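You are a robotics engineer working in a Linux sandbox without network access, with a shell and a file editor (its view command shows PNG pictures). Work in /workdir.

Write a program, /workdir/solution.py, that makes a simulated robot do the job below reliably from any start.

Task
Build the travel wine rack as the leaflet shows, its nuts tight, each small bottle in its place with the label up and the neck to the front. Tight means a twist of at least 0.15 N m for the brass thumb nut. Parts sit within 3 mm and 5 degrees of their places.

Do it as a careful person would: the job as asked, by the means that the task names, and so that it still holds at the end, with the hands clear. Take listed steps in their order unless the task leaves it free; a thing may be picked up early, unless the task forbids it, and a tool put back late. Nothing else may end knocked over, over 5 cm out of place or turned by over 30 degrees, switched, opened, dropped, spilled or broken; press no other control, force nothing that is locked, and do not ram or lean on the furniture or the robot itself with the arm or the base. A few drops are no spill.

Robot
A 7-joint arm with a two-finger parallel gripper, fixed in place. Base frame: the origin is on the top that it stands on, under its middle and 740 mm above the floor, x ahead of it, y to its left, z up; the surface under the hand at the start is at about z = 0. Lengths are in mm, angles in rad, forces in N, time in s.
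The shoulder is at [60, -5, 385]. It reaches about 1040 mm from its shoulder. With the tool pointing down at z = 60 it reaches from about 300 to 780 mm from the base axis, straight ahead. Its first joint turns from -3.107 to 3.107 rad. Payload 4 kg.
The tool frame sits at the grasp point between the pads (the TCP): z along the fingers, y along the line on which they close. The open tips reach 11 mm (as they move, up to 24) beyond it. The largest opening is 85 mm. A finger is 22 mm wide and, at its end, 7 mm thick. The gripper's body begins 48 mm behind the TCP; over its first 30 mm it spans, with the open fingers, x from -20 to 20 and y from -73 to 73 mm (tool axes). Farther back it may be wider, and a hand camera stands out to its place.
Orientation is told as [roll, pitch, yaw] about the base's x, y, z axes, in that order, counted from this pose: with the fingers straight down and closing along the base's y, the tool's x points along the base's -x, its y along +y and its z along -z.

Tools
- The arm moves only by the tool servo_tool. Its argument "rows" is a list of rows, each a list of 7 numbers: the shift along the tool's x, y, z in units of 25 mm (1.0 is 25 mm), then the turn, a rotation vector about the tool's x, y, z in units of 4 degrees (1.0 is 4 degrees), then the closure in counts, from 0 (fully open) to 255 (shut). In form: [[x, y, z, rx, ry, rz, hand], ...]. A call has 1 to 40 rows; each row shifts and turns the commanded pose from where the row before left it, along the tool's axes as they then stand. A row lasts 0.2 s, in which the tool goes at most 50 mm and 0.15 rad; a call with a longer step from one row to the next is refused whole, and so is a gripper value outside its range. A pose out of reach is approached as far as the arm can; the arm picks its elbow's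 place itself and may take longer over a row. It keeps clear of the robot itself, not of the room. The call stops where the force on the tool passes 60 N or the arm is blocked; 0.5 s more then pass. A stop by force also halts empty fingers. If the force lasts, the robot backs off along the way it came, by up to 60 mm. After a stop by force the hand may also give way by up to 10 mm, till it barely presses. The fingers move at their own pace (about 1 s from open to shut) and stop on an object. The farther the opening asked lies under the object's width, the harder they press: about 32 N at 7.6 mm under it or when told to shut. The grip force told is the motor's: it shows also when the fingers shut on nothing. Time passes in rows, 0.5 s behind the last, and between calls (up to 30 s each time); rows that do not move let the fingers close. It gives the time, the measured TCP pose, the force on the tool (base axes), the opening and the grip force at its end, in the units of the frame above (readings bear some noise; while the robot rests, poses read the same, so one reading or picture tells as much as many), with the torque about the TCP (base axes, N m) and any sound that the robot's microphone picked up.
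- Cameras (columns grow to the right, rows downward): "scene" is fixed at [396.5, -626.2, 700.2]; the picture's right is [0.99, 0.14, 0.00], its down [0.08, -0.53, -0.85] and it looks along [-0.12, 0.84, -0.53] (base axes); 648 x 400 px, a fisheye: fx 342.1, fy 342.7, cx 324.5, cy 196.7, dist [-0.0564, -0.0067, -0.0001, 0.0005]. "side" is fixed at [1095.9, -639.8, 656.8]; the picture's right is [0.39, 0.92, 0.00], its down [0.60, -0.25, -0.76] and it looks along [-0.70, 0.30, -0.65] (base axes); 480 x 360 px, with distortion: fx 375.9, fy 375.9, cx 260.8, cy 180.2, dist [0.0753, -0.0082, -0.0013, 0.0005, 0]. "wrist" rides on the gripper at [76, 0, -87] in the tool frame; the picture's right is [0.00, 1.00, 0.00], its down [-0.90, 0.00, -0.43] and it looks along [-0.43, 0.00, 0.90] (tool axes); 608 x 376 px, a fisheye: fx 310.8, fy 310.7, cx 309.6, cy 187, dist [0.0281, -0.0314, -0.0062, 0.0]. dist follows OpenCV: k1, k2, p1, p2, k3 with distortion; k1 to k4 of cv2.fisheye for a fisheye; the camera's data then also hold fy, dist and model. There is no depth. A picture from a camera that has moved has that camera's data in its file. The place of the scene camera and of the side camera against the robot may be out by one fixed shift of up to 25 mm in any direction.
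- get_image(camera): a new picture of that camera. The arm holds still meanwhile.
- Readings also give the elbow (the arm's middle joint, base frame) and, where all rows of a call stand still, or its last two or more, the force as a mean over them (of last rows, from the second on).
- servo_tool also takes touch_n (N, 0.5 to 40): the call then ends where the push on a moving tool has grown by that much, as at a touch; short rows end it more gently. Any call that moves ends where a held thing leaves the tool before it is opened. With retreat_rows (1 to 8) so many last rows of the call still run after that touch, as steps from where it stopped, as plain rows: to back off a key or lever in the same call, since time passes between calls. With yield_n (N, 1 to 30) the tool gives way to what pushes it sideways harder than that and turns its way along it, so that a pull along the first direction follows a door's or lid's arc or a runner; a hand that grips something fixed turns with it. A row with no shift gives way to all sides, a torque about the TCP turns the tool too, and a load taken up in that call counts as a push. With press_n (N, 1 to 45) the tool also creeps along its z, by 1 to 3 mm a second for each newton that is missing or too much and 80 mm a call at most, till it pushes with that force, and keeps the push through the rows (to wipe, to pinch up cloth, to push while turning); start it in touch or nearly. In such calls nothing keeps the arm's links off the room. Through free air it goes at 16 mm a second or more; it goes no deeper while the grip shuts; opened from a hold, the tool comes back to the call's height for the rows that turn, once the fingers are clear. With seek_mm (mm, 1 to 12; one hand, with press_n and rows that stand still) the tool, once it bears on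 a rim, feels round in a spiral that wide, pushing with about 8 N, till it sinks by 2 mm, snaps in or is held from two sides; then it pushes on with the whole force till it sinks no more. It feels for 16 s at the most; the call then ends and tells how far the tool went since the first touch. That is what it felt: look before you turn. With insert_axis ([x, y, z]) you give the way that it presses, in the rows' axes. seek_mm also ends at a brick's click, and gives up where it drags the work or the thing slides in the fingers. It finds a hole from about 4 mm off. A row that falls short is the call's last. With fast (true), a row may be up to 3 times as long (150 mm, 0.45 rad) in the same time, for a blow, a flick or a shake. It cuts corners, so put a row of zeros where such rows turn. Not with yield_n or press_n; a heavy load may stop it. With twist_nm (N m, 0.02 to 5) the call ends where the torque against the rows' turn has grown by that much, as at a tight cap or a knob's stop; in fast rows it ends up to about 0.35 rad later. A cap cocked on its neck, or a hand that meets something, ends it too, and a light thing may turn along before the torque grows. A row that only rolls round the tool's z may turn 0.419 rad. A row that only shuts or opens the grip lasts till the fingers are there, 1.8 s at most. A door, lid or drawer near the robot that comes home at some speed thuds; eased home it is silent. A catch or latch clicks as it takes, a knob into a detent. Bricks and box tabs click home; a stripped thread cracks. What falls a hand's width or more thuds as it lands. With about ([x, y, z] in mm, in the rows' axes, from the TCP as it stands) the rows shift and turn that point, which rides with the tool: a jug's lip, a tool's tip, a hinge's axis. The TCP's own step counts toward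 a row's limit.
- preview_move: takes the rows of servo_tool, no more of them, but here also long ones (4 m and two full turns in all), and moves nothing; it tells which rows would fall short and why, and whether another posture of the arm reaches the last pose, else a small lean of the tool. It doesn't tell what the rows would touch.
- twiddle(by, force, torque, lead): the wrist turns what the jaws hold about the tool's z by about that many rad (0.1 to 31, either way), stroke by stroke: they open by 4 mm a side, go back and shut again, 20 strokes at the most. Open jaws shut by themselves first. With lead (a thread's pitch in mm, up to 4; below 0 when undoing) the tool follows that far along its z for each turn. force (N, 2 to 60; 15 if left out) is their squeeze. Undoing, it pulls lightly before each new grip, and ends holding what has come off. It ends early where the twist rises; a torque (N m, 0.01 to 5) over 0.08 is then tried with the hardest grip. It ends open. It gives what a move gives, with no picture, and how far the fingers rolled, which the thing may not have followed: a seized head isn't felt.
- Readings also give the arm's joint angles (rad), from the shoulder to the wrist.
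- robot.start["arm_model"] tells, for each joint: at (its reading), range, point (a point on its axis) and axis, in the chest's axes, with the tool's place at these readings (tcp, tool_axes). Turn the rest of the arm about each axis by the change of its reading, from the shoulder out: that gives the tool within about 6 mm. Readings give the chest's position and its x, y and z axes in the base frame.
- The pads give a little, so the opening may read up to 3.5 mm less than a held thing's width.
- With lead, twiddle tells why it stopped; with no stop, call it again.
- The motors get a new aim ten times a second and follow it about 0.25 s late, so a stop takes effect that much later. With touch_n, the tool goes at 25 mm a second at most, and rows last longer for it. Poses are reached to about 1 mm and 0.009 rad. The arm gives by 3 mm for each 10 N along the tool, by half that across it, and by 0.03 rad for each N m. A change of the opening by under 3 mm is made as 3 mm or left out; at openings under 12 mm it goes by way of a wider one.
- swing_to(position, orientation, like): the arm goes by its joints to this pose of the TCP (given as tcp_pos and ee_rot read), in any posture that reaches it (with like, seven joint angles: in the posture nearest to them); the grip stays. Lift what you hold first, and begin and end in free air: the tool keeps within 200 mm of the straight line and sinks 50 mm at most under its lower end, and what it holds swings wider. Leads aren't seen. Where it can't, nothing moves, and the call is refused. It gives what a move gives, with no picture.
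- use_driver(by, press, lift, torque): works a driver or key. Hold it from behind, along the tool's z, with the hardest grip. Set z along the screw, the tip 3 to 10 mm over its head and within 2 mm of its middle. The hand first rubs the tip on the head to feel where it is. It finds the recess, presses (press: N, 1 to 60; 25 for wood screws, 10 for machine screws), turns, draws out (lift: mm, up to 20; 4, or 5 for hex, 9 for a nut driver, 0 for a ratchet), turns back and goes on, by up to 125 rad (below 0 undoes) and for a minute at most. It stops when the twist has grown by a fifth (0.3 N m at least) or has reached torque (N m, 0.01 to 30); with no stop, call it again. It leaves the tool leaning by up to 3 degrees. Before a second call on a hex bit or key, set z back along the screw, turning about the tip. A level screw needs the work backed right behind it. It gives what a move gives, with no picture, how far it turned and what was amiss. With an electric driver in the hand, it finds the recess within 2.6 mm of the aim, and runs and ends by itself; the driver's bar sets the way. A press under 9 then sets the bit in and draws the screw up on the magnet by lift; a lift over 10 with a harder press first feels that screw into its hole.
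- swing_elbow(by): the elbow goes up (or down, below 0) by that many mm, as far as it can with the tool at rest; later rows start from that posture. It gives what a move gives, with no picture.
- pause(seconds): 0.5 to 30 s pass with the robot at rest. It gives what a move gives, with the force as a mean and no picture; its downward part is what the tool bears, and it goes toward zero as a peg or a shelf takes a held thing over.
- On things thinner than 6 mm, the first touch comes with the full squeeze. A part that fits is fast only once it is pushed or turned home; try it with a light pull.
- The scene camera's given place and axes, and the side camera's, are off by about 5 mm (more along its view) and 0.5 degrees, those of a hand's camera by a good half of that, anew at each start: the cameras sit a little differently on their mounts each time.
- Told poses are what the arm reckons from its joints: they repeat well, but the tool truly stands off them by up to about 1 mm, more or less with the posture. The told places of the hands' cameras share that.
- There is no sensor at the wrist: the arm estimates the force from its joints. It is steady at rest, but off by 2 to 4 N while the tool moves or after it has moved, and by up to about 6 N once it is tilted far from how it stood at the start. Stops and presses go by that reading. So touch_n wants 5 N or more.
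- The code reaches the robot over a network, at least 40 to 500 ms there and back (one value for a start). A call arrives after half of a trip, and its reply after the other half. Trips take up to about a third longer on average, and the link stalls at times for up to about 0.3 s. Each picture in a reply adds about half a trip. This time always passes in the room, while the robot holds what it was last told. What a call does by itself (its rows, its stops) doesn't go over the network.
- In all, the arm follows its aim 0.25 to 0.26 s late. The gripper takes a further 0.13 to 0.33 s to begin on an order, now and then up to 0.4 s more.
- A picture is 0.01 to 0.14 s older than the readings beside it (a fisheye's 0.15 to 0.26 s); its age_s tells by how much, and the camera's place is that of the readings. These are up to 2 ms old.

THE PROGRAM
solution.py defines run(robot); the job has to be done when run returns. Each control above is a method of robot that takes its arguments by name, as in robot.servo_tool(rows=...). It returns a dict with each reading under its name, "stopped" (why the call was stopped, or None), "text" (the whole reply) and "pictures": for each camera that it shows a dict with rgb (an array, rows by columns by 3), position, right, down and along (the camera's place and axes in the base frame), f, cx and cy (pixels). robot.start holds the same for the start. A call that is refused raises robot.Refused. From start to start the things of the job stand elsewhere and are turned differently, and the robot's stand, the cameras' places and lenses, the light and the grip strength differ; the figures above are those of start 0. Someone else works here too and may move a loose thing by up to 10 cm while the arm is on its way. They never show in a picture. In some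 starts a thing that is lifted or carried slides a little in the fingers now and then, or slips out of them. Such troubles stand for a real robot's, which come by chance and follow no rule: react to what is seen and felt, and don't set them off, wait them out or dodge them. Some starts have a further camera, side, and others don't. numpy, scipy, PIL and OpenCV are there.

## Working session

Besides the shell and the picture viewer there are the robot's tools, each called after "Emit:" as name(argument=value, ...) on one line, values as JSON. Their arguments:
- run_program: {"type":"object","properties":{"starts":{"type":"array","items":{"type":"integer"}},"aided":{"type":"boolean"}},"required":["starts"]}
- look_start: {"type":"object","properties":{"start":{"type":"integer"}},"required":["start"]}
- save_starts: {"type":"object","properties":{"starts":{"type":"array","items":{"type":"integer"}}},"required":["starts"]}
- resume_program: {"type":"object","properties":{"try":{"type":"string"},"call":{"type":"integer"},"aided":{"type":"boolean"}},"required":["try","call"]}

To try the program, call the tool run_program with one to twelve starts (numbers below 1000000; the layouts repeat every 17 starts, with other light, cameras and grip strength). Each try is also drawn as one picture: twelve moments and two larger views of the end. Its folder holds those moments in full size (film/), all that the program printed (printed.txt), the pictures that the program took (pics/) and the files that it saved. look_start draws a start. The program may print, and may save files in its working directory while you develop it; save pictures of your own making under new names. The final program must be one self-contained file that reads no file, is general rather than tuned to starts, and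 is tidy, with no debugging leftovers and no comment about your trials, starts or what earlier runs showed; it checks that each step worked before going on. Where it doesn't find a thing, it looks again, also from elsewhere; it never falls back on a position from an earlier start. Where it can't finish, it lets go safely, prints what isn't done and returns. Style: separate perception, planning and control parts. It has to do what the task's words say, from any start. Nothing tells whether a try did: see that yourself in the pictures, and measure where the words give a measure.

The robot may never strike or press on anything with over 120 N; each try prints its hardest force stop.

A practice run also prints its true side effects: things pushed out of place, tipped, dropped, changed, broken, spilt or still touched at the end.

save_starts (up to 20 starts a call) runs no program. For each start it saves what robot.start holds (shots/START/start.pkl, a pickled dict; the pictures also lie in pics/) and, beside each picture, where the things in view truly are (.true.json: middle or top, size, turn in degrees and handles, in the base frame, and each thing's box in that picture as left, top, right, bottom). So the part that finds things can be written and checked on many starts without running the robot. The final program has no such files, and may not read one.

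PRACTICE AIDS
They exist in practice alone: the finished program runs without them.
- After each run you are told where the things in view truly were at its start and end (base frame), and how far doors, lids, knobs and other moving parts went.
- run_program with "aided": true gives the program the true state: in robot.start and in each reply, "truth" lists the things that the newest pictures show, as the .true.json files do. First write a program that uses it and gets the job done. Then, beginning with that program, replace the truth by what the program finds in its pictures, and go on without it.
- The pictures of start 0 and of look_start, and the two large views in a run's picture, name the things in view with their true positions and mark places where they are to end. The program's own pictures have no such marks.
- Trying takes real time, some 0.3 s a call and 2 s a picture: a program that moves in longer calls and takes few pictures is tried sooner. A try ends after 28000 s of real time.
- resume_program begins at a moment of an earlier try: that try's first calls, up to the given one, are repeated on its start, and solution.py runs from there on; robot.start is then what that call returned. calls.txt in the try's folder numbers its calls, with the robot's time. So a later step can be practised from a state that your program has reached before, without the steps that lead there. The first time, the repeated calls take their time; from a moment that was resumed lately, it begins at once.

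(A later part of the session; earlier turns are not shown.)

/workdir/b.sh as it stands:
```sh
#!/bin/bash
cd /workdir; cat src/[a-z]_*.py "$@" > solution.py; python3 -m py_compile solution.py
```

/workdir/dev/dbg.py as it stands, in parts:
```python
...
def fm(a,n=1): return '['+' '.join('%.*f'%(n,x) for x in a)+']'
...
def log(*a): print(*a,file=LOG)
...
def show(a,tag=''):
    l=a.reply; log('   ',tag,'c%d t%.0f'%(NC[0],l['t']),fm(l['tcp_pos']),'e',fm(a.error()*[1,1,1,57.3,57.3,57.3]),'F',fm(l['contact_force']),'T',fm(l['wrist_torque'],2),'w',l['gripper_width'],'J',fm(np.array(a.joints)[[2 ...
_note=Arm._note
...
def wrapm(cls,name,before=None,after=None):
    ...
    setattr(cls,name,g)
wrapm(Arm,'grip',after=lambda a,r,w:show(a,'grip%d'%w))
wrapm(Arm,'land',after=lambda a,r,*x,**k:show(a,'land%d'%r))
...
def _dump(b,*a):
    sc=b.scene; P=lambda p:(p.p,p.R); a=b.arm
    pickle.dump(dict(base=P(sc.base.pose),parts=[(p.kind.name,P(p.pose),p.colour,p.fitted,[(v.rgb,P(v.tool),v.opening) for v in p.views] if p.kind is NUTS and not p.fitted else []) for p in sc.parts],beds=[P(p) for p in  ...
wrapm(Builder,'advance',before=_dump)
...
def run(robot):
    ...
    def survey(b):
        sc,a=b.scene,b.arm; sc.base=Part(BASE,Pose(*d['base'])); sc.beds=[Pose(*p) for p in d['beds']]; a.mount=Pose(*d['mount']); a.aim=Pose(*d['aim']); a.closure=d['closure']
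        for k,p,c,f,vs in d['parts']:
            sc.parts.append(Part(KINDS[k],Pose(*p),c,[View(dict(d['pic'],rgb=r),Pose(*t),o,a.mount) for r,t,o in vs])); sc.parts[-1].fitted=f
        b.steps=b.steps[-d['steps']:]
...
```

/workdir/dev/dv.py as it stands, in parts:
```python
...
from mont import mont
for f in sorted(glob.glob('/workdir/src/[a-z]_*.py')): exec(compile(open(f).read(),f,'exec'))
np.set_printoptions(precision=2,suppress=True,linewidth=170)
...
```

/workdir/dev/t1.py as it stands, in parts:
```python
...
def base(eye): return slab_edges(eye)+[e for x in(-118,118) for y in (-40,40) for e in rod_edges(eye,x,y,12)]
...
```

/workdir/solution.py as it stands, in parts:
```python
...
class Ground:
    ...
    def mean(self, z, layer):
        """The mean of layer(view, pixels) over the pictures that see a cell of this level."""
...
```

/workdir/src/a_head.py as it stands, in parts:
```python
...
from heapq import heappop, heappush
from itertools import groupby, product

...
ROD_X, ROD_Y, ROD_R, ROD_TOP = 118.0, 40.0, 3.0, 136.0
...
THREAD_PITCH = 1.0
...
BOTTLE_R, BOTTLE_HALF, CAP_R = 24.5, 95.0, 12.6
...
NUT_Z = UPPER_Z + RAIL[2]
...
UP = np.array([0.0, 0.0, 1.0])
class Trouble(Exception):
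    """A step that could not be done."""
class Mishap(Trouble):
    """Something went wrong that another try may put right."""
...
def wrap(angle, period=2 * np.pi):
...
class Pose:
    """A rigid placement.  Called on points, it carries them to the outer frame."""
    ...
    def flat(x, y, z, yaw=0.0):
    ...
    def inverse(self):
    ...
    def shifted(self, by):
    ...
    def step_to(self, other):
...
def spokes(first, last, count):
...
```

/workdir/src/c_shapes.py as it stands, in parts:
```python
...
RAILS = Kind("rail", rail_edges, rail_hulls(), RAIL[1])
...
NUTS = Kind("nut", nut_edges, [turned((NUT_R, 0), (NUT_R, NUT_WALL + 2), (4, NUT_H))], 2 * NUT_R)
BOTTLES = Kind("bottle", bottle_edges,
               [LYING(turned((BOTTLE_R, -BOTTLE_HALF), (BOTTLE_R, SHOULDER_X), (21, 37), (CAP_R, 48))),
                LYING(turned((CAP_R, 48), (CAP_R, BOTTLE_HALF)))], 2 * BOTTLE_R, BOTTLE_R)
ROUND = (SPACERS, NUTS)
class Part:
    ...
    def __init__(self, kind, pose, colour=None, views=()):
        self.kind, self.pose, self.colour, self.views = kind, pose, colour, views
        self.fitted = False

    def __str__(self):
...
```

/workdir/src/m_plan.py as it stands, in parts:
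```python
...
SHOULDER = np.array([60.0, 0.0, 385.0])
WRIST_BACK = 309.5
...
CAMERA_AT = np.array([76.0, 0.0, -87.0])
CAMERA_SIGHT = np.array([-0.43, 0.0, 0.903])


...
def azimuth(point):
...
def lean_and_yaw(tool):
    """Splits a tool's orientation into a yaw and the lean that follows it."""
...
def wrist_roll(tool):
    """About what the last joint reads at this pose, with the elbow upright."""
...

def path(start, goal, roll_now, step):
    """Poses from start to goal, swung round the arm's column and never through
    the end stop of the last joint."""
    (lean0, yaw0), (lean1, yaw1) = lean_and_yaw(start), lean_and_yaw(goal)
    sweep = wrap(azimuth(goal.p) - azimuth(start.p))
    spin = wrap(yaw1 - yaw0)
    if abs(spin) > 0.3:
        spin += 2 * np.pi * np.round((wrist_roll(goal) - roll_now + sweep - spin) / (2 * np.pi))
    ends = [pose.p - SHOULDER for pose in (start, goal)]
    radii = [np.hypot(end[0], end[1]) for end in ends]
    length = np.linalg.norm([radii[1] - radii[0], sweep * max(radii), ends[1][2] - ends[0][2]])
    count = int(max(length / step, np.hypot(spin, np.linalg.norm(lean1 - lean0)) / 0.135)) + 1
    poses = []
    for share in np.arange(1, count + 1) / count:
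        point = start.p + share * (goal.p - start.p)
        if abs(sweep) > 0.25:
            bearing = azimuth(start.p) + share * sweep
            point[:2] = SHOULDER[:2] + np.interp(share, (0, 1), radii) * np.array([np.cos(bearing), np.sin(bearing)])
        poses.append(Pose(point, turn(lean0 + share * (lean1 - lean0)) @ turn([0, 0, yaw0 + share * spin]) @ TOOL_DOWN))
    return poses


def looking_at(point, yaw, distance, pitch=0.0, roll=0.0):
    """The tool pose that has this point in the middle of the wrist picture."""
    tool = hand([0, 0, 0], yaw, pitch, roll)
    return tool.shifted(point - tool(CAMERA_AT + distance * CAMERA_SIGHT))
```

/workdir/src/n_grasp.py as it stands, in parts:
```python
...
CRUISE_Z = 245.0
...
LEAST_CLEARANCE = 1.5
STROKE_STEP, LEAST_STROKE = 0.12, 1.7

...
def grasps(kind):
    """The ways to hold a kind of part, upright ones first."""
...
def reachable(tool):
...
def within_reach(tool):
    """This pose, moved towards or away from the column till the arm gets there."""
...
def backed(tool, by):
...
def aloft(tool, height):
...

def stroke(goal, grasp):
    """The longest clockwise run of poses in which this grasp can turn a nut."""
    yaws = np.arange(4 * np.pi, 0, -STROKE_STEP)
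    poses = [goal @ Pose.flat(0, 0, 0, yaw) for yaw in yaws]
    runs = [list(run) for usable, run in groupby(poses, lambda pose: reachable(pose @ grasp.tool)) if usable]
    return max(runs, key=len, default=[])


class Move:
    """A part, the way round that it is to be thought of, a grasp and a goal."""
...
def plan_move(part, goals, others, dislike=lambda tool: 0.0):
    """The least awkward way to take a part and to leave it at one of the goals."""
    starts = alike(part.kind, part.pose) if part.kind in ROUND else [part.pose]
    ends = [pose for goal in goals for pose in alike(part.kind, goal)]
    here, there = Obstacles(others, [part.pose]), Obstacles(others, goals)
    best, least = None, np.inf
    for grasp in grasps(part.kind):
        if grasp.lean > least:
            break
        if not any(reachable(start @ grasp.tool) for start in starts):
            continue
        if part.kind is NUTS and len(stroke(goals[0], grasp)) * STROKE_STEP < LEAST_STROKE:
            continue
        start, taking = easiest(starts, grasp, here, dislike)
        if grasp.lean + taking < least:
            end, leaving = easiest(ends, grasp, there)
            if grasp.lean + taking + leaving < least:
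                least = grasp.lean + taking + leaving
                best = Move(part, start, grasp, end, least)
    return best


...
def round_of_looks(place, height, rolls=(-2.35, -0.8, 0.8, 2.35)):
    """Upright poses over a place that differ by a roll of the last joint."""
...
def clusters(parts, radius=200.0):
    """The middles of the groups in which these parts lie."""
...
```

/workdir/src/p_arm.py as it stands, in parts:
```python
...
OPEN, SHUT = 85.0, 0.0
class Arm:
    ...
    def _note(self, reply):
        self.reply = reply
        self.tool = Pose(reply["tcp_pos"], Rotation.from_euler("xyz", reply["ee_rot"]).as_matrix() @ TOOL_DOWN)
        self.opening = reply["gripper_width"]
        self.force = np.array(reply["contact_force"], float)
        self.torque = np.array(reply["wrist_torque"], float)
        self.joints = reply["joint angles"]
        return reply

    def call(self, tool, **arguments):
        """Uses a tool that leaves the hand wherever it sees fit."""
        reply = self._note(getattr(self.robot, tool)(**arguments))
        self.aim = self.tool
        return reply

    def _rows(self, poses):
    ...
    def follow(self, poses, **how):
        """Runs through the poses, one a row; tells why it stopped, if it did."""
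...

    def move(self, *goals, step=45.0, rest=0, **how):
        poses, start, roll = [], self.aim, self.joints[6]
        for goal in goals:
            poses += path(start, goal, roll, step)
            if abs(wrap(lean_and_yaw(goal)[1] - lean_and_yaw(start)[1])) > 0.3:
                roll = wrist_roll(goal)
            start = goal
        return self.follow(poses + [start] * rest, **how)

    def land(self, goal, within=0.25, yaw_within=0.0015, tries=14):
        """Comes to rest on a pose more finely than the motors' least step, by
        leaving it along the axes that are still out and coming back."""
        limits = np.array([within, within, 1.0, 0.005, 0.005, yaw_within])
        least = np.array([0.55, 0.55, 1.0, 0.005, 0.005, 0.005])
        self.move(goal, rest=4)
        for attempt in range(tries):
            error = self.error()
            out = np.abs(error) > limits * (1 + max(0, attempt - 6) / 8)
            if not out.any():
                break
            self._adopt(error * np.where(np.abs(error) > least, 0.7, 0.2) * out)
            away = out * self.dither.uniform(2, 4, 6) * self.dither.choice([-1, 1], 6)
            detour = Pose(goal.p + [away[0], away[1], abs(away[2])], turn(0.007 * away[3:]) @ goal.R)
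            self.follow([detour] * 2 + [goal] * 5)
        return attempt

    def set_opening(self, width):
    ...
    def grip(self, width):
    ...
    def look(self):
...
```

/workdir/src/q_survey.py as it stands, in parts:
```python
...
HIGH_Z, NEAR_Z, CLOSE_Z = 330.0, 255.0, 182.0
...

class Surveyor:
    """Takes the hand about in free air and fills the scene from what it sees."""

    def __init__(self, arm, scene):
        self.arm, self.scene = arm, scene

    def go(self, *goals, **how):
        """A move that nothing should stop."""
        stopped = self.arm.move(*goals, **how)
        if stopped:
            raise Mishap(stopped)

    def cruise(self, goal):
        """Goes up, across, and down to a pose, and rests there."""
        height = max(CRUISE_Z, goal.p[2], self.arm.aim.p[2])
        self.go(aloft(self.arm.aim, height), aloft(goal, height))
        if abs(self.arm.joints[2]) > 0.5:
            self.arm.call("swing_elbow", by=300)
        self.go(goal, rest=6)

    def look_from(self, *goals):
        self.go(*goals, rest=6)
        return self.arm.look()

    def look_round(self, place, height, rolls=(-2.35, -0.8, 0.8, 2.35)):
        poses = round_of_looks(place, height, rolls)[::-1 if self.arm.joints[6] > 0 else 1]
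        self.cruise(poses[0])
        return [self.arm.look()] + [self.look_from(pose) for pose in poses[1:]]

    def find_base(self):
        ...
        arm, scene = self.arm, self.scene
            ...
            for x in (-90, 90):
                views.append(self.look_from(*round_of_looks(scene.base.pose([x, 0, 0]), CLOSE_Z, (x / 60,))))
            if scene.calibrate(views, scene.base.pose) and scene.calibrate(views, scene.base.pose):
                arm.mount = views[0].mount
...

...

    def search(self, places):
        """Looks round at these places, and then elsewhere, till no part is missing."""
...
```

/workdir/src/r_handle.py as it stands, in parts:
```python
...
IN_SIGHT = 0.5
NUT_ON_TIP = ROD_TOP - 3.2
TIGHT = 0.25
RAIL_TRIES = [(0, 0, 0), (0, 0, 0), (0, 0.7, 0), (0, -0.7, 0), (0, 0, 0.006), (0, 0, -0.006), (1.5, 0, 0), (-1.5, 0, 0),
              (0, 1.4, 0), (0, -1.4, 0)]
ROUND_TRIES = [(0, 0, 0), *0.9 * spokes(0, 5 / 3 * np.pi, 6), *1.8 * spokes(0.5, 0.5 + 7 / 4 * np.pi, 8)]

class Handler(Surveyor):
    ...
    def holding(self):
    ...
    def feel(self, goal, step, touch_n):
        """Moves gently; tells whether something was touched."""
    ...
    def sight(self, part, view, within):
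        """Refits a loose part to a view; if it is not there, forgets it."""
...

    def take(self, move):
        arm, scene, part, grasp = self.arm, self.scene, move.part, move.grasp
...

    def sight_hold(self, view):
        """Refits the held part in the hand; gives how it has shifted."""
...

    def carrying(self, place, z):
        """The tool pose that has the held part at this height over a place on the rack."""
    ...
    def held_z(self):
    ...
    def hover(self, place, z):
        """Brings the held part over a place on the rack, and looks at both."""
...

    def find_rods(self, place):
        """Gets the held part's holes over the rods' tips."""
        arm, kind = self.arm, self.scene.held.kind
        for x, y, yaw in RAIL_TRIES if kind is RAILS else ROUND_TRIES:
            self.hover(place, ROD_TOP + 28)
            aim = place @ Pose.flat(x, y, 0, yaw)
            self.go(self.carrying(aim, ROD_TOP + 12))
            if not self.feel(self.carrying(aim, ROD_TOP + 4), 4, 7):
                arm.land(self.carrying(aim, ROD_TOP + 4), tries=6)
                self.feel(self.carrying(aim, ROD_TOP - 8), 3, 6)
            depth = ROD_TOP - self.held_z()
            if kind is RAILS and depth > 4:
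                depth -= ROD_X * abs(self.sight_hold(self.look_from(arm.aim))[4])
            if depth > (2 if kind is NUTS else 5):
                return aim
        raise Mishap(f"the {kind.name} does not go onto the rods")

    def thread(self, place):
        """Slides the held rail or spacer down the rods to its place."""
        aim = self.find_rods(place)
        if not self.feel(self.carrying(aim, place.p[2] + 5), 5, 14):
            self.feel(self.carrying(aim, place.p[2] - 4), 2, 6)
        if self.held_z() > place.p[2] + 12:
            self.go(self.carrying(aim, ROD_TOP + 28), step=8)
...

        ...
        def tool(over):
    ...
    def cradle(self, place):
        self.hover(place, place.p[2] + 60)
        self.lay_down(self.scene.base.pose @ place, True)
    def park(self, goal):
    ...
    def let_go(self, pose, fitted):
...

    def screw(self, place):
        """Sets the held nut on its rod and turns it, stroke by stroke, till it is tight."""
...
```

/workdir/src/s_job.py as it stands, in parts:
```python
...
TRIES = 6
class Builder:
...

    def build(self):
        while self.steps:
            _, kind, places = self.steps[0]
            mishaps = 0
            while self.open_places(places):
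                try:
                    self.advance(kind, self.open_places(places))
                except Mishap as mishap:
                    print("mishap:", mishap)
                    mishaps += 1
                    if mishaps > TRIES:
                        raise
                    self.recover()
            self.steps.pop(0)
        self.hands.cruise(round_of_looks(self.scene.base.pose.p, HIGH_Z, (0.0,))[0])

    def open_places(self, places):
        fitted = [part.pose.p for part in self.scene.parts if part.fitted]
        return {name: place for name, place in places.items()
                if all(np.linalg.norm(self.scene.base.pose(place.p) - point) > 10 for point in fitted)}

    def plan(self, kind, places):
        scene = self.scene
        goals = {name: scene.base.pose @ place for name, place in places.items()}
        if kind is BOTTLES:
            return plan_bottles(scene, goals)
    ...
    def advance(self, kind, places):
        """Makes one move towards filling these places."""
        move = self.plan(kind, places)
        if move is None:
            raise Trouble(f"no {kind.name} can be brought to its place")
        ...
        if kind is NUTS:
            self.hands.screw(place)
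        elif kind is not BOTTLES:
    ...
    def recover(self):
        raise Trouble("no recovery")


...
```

View /tmp/a.png

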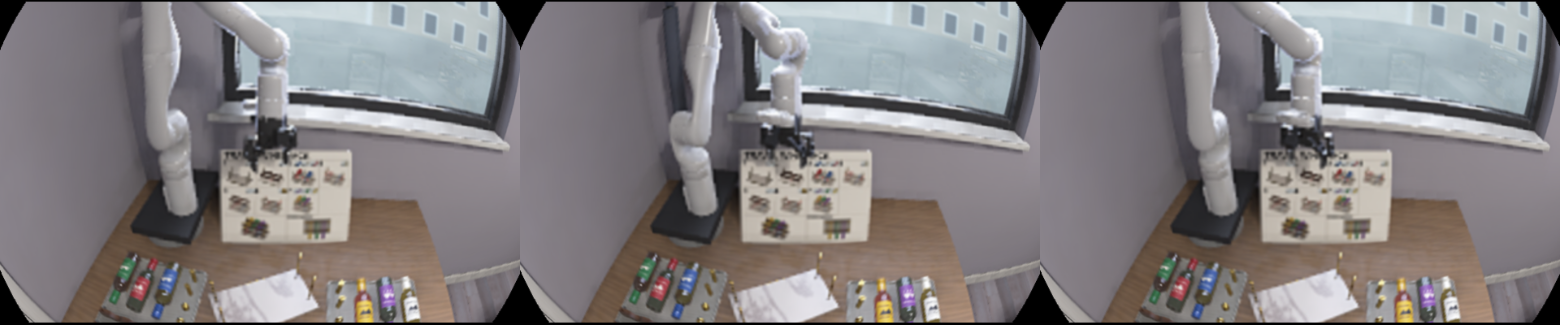

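```bash
cd /workdir && python3 - <<'E'
def sub(p,a,b):
    p='/workdir/src/'+p; s=open(p).read(); assert s.count(a)==1,(p,a,s.count(a)); open(p,'w').write(s.replace(a,b))
# arm
sub('p_arm.py','''    def move(self, *goals, step=45.0, rest=0, **how):
        poses, start, roll = [], self.aim, self.joints[6]
        for goal in goals:
            poses += path(start, goal, roll, step)
            if abs(wrap(lean_and_yaw(goal)[1] - lean_and_yaw(start)[1])) > 0.3:
                roll = wrist_roll(goal)
            start = goal
        return self.follow(poses + [start] * rest, **how)
''','''    def move(self, goal, step=45.0, rest=0, **how):
        return self.follow(path(self.aim, goal, step) + [goal] * rest, **how)

    def travel(self, *goals, rest=0):
        """A long move.  Rolling swings the elbow out, so it is righted on the way."""
        poses = [pose for start, goal in zip((self.aim,) + goals, goals) for pose in path(start, goal, 45.0)]
        while poses:
            if elbow_swerve(self.reply["elbow"], self.tool) > 60:
                self.call("swing_elbow", by=300)
            count = max(1, sum(1 for _ in takewhile(lambda pose: abs(wrist_roll(pose) - wrist_roll(self.aim)) < 1.9, poses)))
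            leg, poses = poses[:count], poses[count:]
            stopped = self.follow(leg + leg[-1:] * (0 if poses else rest))
            if stopped:
                return stopped
        return None
''')
sub('p_arm.py','''        return reply

    def _rows''','''        return reply

    def seek(self):
        """Presses lightly downwards and feels round for a hole."""
        rows = [[0, 0, 0, 0, 0, 0, self.closure]] * 5
        self.call("servo_tool", rows=rows, press_n=8, seek_mm=4, insert_axis=(-UP @ self.aim.R).tolist())

    def _rows''')
sub('a_head.py','import groupby, product','import groupby, product, takewhile')
sub('m_plan.py','''def path(start, goal, roll_now, step):''','''def elbow_swerve(elbow, tool):
    """How far the elbow stands beside the upright plane through shoulder and wrist."""
    bearing = azimuth(tool([0, 0, -WRIST_BACK]))
    return abs((elbow - SHOULDER) @ [-np.sin(bearing), np.cos(bearing), 0])


def path(start, goal, step):''')
sub('m_plan.py','wrist_roll(goal) - roll_now + sweep','wrist_roll(goal) - wrist_roll(start) + sweep')
s=open('/workdir/src/m_plan.py').read(); open('/workdir/src/m_plan.py','w').write(s[:s.index('\n\ndef looking_at')]+'\n')
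sub('m_plan.py','CAMERA_SIGHT = np.array([-0.43, 0.0, 0.903])\n','')
# planning
sub('n_grasp.py','STROKE_STEP, LEAST_STROKE = 0.12, 1.7','STROKE_STEP, LEAST_STROKE, MOST_STROKE = 0.14, 14, 20')
sub('n_grasp.py','''def stroke(goal, grasp):
    """The longest clockwise run of poses in which this grasp can turn a nut."""
    yaws = np.arange(4 * np.pi, 0, -STROKE_STEP)
    poses = [goal @ Pose.flat(0, 0, 0, yaw) for yaw in yaws]
    runs = [list(run) for usable, run in groupby(poses, lambda pose: reachable(pose @ grasp.tool)) if usable]
    return max(runs, key=len, default=[])
''','''def plan_stroke(point):
    """The most upright grasp that can turn a nut at this point, and the yaws of one clockwise stroke."""
    for grasp in grasps(NUTS):
        groups = groupby(np.arange(4 * np.pi, 0, -STROKE_STEP), lambda yaw: reachable(Pose.flat(*point, yaw) @ grasp.tool))
        yaws = max((list(group) for usable, group in groups if usable), key=len, default=[])
        if len(yaws) >= LEAST_STROKE:
            return grasp, yaws[max(0, len(yaws) - MOST_STROKE) // 2:][:MOST_STROKE]
    raise Trouble("a nut is out of reach")
''')
sub('n_grasp.py','''        if part.kind is NUTS and len(stroke(goals[0], grasp)) * STROKE_STEP < LEAST_STROKE:
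            continue
''','')
sub('c_shapes.py','        self.fitted = False\n','        self.fitted, self.slack = False, kind is NUTS\n')
# survey
sub('q_survey.py','''    def go(self, *goals, **how):
        """A move that nothing should stop."""
        stopped = self.arm.move(*goals, **how)
        if stopped:
            raise Mishap(stopped)

    def cruise(self, goal):
        """Goes up, across, and down to a pose, and rests there."""
        height = max(CRUISE_Z, goal.p[2], self.arm.aim.p[2])
        self.go(aloft(self.arm.aim, height), aloft(goal, height))
        if abs(self.arm.joints[2]) > 0.5:
            self.arm.call("swing_elbow", by=300)
        self.go(goal, rest=6)

    def look_from(self, *goals):
        self.go(*goals, rest=6)
        return self.arm.look()

    def look_round(self, place, height, rolls=(-2.35, -0.8, 0.8, 2.35)):
        poses = round_of_looks(place, height, rolls)[::-1 if self.arm.joints[6] > 0 else 1]
        self.cruise(poses[0])
        return [self.arm.look()] + [self.look_from(pose) for pose in poses[1:]]
''','''    def go(self, goal, **how):
        unhindered(self.arm.move(goal, **how))

    def cruise(self, goal):
        """Goes up, across, and down to a pose, and rests there."""
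        height = max(CRUISE_Z, goal.p[2], self.arm.aim.p[2])
        unhindered(self.arm.travel(aloft(self.arm.aim, height), aloft(goal, height)))
        unhindered(self.arm.travel(goal, rest=6))

    def look_from(self, goal):
        self.go(goal, rest=6)
        return self.arm.look()

    def look_round(self, place, height, rolls=(-2.35, -0.8, 0.8, 2.35)):
        poses = round_of_looks(place, height, rolls)[::-1 if wrist_roll(self.arm.aim) > 0 else 1]
        self.cruise(poses[0])
        views = [self.arm.look()]
        for pose in poses[1:]:
            unhindered(self.arm.travel(pose, rest=6))
            views.append(self.arm.look())
        return views
''')
sub('q_survey.py','''

class Surveyor:''','''

def unhindered(stopped):
    if stopped:
        raise Mishap(stopped)


class Surveyor:''')
sub('q_survey.py','''                views.append(self.look_from(*round_of_looks(scene.base.pose([x, 0, 0]), CLOSE_Z, (x / 60,))))
''','''                unhindered(arm.travel(*round_of_looks(scene.base.pose([x, 0, 0]), CLOSE_Z, (x / 60,)), rest=6))
                views.append(arm.look())
''')
sub('q_survey.py','''    def search(self, places):''','''    def review(self, places):
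        """Forgets the loose parts round these places, and finds them anew."""
        scene = self.scene
        stale = [part for part in scene.parts
                 if not part.fitted and any(np.linalg.norm((part.pose.p - place)[:2]) < 170 for place in places)]
        scene.parts = [part for part in scene.parts if part not in stale]
        self.search(places + clusters(stale))

    def search(self, places):''')
s=open('/workdir/src/r_handle.py').read()
a=s.index('    def take(self, move):'); b=s.index('    def sight_hold')
s=s[:a]+'''    def reach(self, part, grasp):
        """Brings the open fingers down on either side of a part."""
        arm = self.arm
        self.sight(part, arm.look(), 7)
        self.sight(part, self.look_from(backed(part.pose @ grasp.tool, 45)), 3)
        if self.feel(part.pose @ grasp.tool, 5, 7):
            raise Mishap(f"the fingers met something beside the {part}")
        for _ in range(3):
            arm.land(part.pose @ grasp.tool, 0.3, 0.003, 5)
            self.sight(part, arm.look(), 2)
            if np.abs(arm.tool.step_to(part.pose @ grasp.tool)[:2]).max() < 1.3:
                break

    def take(self, move):
        arm, scene, part, grasp = self.arm, self.scene, move.part, move.grasp
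        self.move, part.pose = move, move.start
        arm.set_opening(grasp.opening)
        self.cruise(within_reach(backed(part.pose @ grasp.tool, 130)))
        self.reach(part, grasp)
        move.start, scene.held, scene.hold = part.pose, part, arm.tool.inverse @ part.pose
        arm.grip(SHUT)
        if not self.holding():
            raise Mishap(f"the fingers did not close on the {part}")
        self.seen_hold = None
        self.sight_hold(self.look_from(arm.aim.shifted(40 * UP)))

'''+s[b:]
a=s.index('    def find_rods(self, place):'); b=s.index('    def thread(')
s=s[:a]+'''    def find_rods(self, place):
        """Gets the held part's holes over the rods' tips; gives the place where it did."""
        arm, scene, kind = self.arm, self.scene, self.scene.held.kind
        enough = 1.8 if kind is NUTS else 5.0
        for x, y, yaw in RAIL_TRIES if kind is RAILS else ROUND_TRIES:
            self.hover(place, ROD_TOP + 28)
            aim = place @ Pose.flat(x, y, 0, yaw)
            self.go(self.carrying(aim, ROD_TOP + 12))
            if not self.feel(self.carrying(aim, ROD_TOP + 4), 4, 7):
                arm.land(self.carrying(aim, ROD_TOP + 4), tries=6)
                self.feel(self.carrying(aim, ROD_TOP - 8), 3, 6)
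            depth = ROD_TOP - self.held_z()
            if kind is RAILS and depth > 4:
                depth -= ROD_X * abs(self.sight_hold(self.look_from(arm.aim))[4])
            if kind in ROUND and -4 < depth < enough:
                arm.seek()
                aim = Pose(scene.base.pose.inverse(arm.tool(scene.hold.p)), place.R)
                depth = ROD_TOP - self.held_z()
            if depth > enough and np.linalg.norm((aim.p - place.p)[:2]) < 5:
                return aim
        raise Mishap(f"the {kind.name} does not go onto the rods")

'''+s[b:]
s=s.replace("self.hover(place, place.p[2] + 60)","self.hover(place, max(place.p[2] + 60, ROD_TOP + BOTTLE_R + 10))")
a=s.index('    def screw(self, place):')
s=s[:a]+'''    def perch(self, place):
        """Leaves the held nut on the tip of its rod."""
        self.find_rods(place)
        self.let_go(self.scene.base.pose @ Pose([*place.p[:2], self.held_z()], place.R), True)

    def stroke(self, nut, grasp, yaws):
        """Turns a nut on with the hardest grip and goes back open.  Gives the twist
        that the fingers bore at the end, from how the torque fell as they let go."""
        arm = self.arm
        heights = np.maximum(nut.pose.p[2] - THREAD_PITCH * (yaws[0] - np.array(yaws)) / (2 * np.pi), NUT_Z)
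        arm.grip(SHUT)
        if abs(arm.opening - NUTS.width) > 3.6:
            raise Mishap("the fingers did not close on the nut")
        poses = [Pose.flat(*nut.pose.p[:2], z, yaw) @ grasp.tool for z, yaw in zip(heights, yaws)]
        unhindered(arm.follow(poses[1:] + poses[-1:]))
        wound = arm.torque[2]
        arm.grip(grasp.opening)
        twist = wound - arm.torque[2]
        nut.pose = Pose.flat(*nut.pose.p[:2], heights[-1], yaws[0])
        unhindered(arm.follow([Pose.flat(*nut.pose.p, yaw) @ grasp.tool for yaw in yaws[-2::-1]]))
        return twist

    def tighten(self, nut):
        """Runs a nut down its rod, and turns on till the fingers slip on it."""
        arm, scene = self.arm, self.scene
        grasp, yaws = plan_stroke(nut.pose.p)
        nut.pose = Pose.flat(*nut.pose.p, yaws[0])
        self.move = Move(nut, nut.pose, grasp, nut.pose, 0)
        arm.set_opening(grasp.opening)
        self.cruise(within_reach(backed(Pose.flat(*nut.pose.p, np.mean(yaws)) @ grasp.tool, 85)))
        self.reach(nut, grasp)
        for _ in range(3):
            angle = 2 * np.pi * (max(nut.pose.p[2] - NUT_Z, 0) / THREAD_PITCH + SPARE_TURNS)
            twists = [self.stroke(nut, grasp, yaws) for _ in range(int(angle / (yaws[0] - yaws[-1])) + 1)]
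            fit = scene.fit(nut, [self.look_from(arm.aim)], [0, 0.5, 3, 0, 0, 0], [0, 1, 5, 0, 0, 0])
            if fit.quality > IN_SIGHT:
                nut.pose.p[2] = fit.pose.p[2]
            if nut.pose.p[2] < NUT_Z + 1.5 and max(twists[-3:]) > TIGHT:
                break
        else:
            if nut.pose.p[2] > NUT_Z + 1.5:
                raise Mishap("a nut does not run down its rod")
            print("A nut is down and turned with the hardest grip, but its twist was too small to feel.")
        nut.slack = False
        self.go(backed(arm.aim, 30), step=10)

    def free(self):
        """Empties the hand and backs it off, whatever it was doing."""
        arm, scene = self.arm, self.scene
        if self.holding():
            self.park(self.move.start)
            return
        if scene.held:
            scene.parts.remove(scene.held)
            scene.held = None
        if self.move and arm.aim.p[2] < CRUISE_Z:
            arm.grip(self.move.grasp.opening)
            self.go(within_reach(backed(arm.aim, 40)), step=10)
'''
s=s.replace("NUT_ON_TIP = ROD_TOP - 3.2\nTIGHT = 0.25\n","TIGHT, SPARE_TURNS = 0.15, 1.5\n")
s=s.replace("ROUND_TRIES = [(0, 0, 0), *0.9 * spokes(0, 5 / 3 * np.pi, 6), *1.8 * spokes(0.5, 0.5 + 7 / 4 * np.pi, 8)]","ROUND_TRIES = [(0, 0, 0), (0, 0, 0), (2.5, 0, 0), (-2.5, 0, 0)]")
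open('/workdir/src/r_handle.py','w').write(s)
s=open('/workdir/src/s_job.py').read()
a=s.index('    def build(self):'); b=s.index('    def plan(self')
s=s[:a]+'''    def build(self):
        while self.steps:
            _, kind, places = self.steps[0]
            mishaps, shaken = 0, False
            while shaken or self.open_places(places):
                try:
                    if shaken:
                        self.recover()
                    else:
                        self.advance(kind, self.open_places(places))
                    shaken = False
                except Mishap as mishap:
                    print("mishap:", mishap)
                    mishaps, shaken = mishaps + 1, True
                    if mishaps > TRIES:
                        raise
            self.steps.pop(0)
        self.hands.look_round(self.scene.base.pose.p, HIGH_Z - 30)

    def open_places(self, places):
        fitted = [part.pose.p for part in self.scene.parts if part.fitted and not part.slack]
        return {name: place for name, place in places.items()
                if all(np.linalg.norm(self.scene.base.pose(place.p) - point) > 10 for point in fitted)}

'''+s[b:]
s=s.replace('''        move = self.plan(kind, places)
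''','''        for part in self.scene.parts:
            if part.fitted and part.slack:
                return self.hands.tighten(part)
        move = self.plan(kind, places)
''').replace("self.hands.screw(place)","self.hands.perch(place)")
s=s.replace('''        raise Trouble("no recovery")
''','''        """Frees the hand, and looks again where things may have changed."""
        scene, hands = self.scene, self.hands
        places = [hands.move.start.p]
        if scene.held and not hands.holding():
            places.insert(0, self.arm.tool.p)
        hands.free()
        hands.review(places)
''')
open('/workdir/src/s_job.py','w').write(s)
# debug
p='/workdir/dev/dbg.py'; s=open(p).read()
s=s.replace("'w',l['gripper_width'],","'w',l['gripper_width'],'g%.0f'%l['grip_force'],'el%.0f'%elbow_swerve(l['elbow'],a.tool),")
s=s.replace("(l.get('stopped') or '')[:110])","(l.get('stopped') or '').replace('stopped in row','r').replace('the force on the tool changed by as much as was asked','touch').split('; the commanded')[0][:160])")
s=s.replace("wrapm(Arm,'grip',after=lambda a,r,w:show(a,'grip%d'%w))","QUIET=[0]\nwrapm(Arm,'grip',after=lambda a,r,w:QUIET[0] or show(a,'grip%d'%w))")
s=s.replace("KINDS={","""wrapm(Handler,'stroke',before=lambda *a:QUIET.__setitem__(0,1),after=lambda s,r,n,g,y:(QUIET.__setitem__(0,0),log('   stroke c%d t%.0f z%.1f twist %.2f el%.0f'%(NC[0],s.arm.reply['t'],n.pose.p[2],r,elbow_swerve(s.arm.reply['elbow'],s.arm.tool)))))
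wrapm(Handler,'tighten',before=lambda s,n:log('== TIGHTEN',fm(n.pose.p),'lean %.2f'%plan_stroke(n.pose.p)[0].lean,len(plan_stroke(n.pose.p)[1]),'c%d'%NC[0]))
def _after(s,r,pose,fitted):
    p=s.move.part; v=s.look_from(s.arm.aim); log('  AFTER'); s.scene.fit(p,[v],[2,2,1.5,.1*(p.kind is BOTTLES),.01,.02*(p.kind not in ROUND)],[3,3,0,0,0,0])
wrapm(Handler,'let_go',after=_after)
_mi=Trouble.__init__
def _dmi(e,*a): log('!! MISHAP c%d'%NC[0],*a); _mi(e,*a)
Trouble.__init__=_dmi
KINDS={""")
s=s.replace("p.colour,p.fitted,[","p.colour,(p.fitted,p.slack),[").replace("sc.parts[-1].fitted=f","sc.parts[-1].fitted,sc.parts[-1].slack=f if isinstance(f,tuple) else (f,k=='nut')")
open(p,'w').write(s)
E
./b.sh dev/dbg.py && python3 -m pyflakes solution.py 2>/dev/null | head; grep -n "arm.move(\|self.go(\|self.move(" src/*.py | cut -c1-150
```

```text
src/p_arm.py:85:        self.move(goal, rest=4)
src/q_survey.py:22:        unhindered(self.arm.move(goal, **how))
src/q_survey.py:31:        self.go(goal, rest=6)
src/r_handle.py:25:        stopped = self.arm.move(goal, step=step, touch_n=touch_n)
src/r_handle.py:93:                self.go(self.carrying(place, z), step=12, rest=6)
src/r_handle.py:107:            self.go(self.carrying(aim, ROD_TOP + 12))
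src/r_handle.py:128:            self.go(self.carrying(aim, ROD_TOP + 28), step=8)
src/r_handle.py:156:        self.go(backed(self.arm.aim, 30), step=10)
src/r_handle.py:202:        self.go(backed(arm.aim, 30), step=10)
src/r_handle.py:215:            self.go(within_reach(backed(arm.aim, 40)), step=10)
```

```bash
cd /workdir && python3 - <<'E'
def sub(p,a,b):
    p='/workdir/src/'+p; s=open(p).read(); assert s.count(a)==1,(p,a,s.count(a)); open(p,'w').write(s.replace(a,b))
sub('m_plan.py','def path(start, goal, step):','def path(start, goal, roll_now, step):')
sub('m_plan.py','wrist_roll(goal) - wrist_roll(start) + sweep','wrist_roll(goal) - roll_now + sweep')
s=open('/workdir/src/p_arm.py').read()
a=s.index('    def move(self'); b=s.index('    def land(')
s=s[:a]+'''    def move(self, goal, step=45.0, rest=0, **how):
        return self.follow(path(self.aim, goal, self.joints[6], step) + [goal] * rest, **how)

    def travel(self, *goals, rest=0):
        """A long move, with at most one long roll in it.  Rolling swings the elbow
        out, so the move is made in legs, and the elbow is righted between them."""
        poses = [pose for start, goal in zip((self.aim,) + goals, goals) for pose in path(start, goal, self.joints[6], 45.0)]
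        while poses:
            if elbow_swerve(self.reply["elbow"], self.tool) > 60:
                self.call("swing_elbow", by=300)
            leg = list(takewhile(lambda pose: abs(wrap(wrist_roll(pose) - wrist_roll(poses[0]))) < 1.9, poses))
            poses = poses[len(leg):]
            stopped = self.follow(leg + leg[-1:] * (0 if poses else rest))
            if stopped:
                return stopped
        return None

'''+s[b:]
open('/workdir/src/p_arm.py','w').write(s)
E
./b.sh dev/dbg.py; python3 -c "
import solution" ; rm -f log.txt; sed -n 18,36p src/q_survey.py
```

```text
    def __init__(self, arm, scene):
        self.arm, self.scene = arm, scene

    def go(self, goal, **how):
        unhindered(self.arm.move(goal, **how))

    def cruise(self, goal):
        """Goes up, across, and down to a pose, and rests there."""
        height = max(CRUISE_Z, goal.p[2], self.arm.aim.p[2])
        unhindered(self.arm.travel(aloft(self.arm.aim, height), aloft(goal, height)))
        unhindered(self.arm.travel(goal, rest=6))

    def look_from(self, goal):
        self.go(goal, rest=6)
        return self.arm.look()

    def look_round(self, place, height, rolls=(-2.35, -0.8, 0.8, 2.35)):
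        poses = round_of_looks(place, height, rolls)[::-1 if wrist_roll(self.arm.aim) > 0 else 1]
        self.cruise(poses[0])
```

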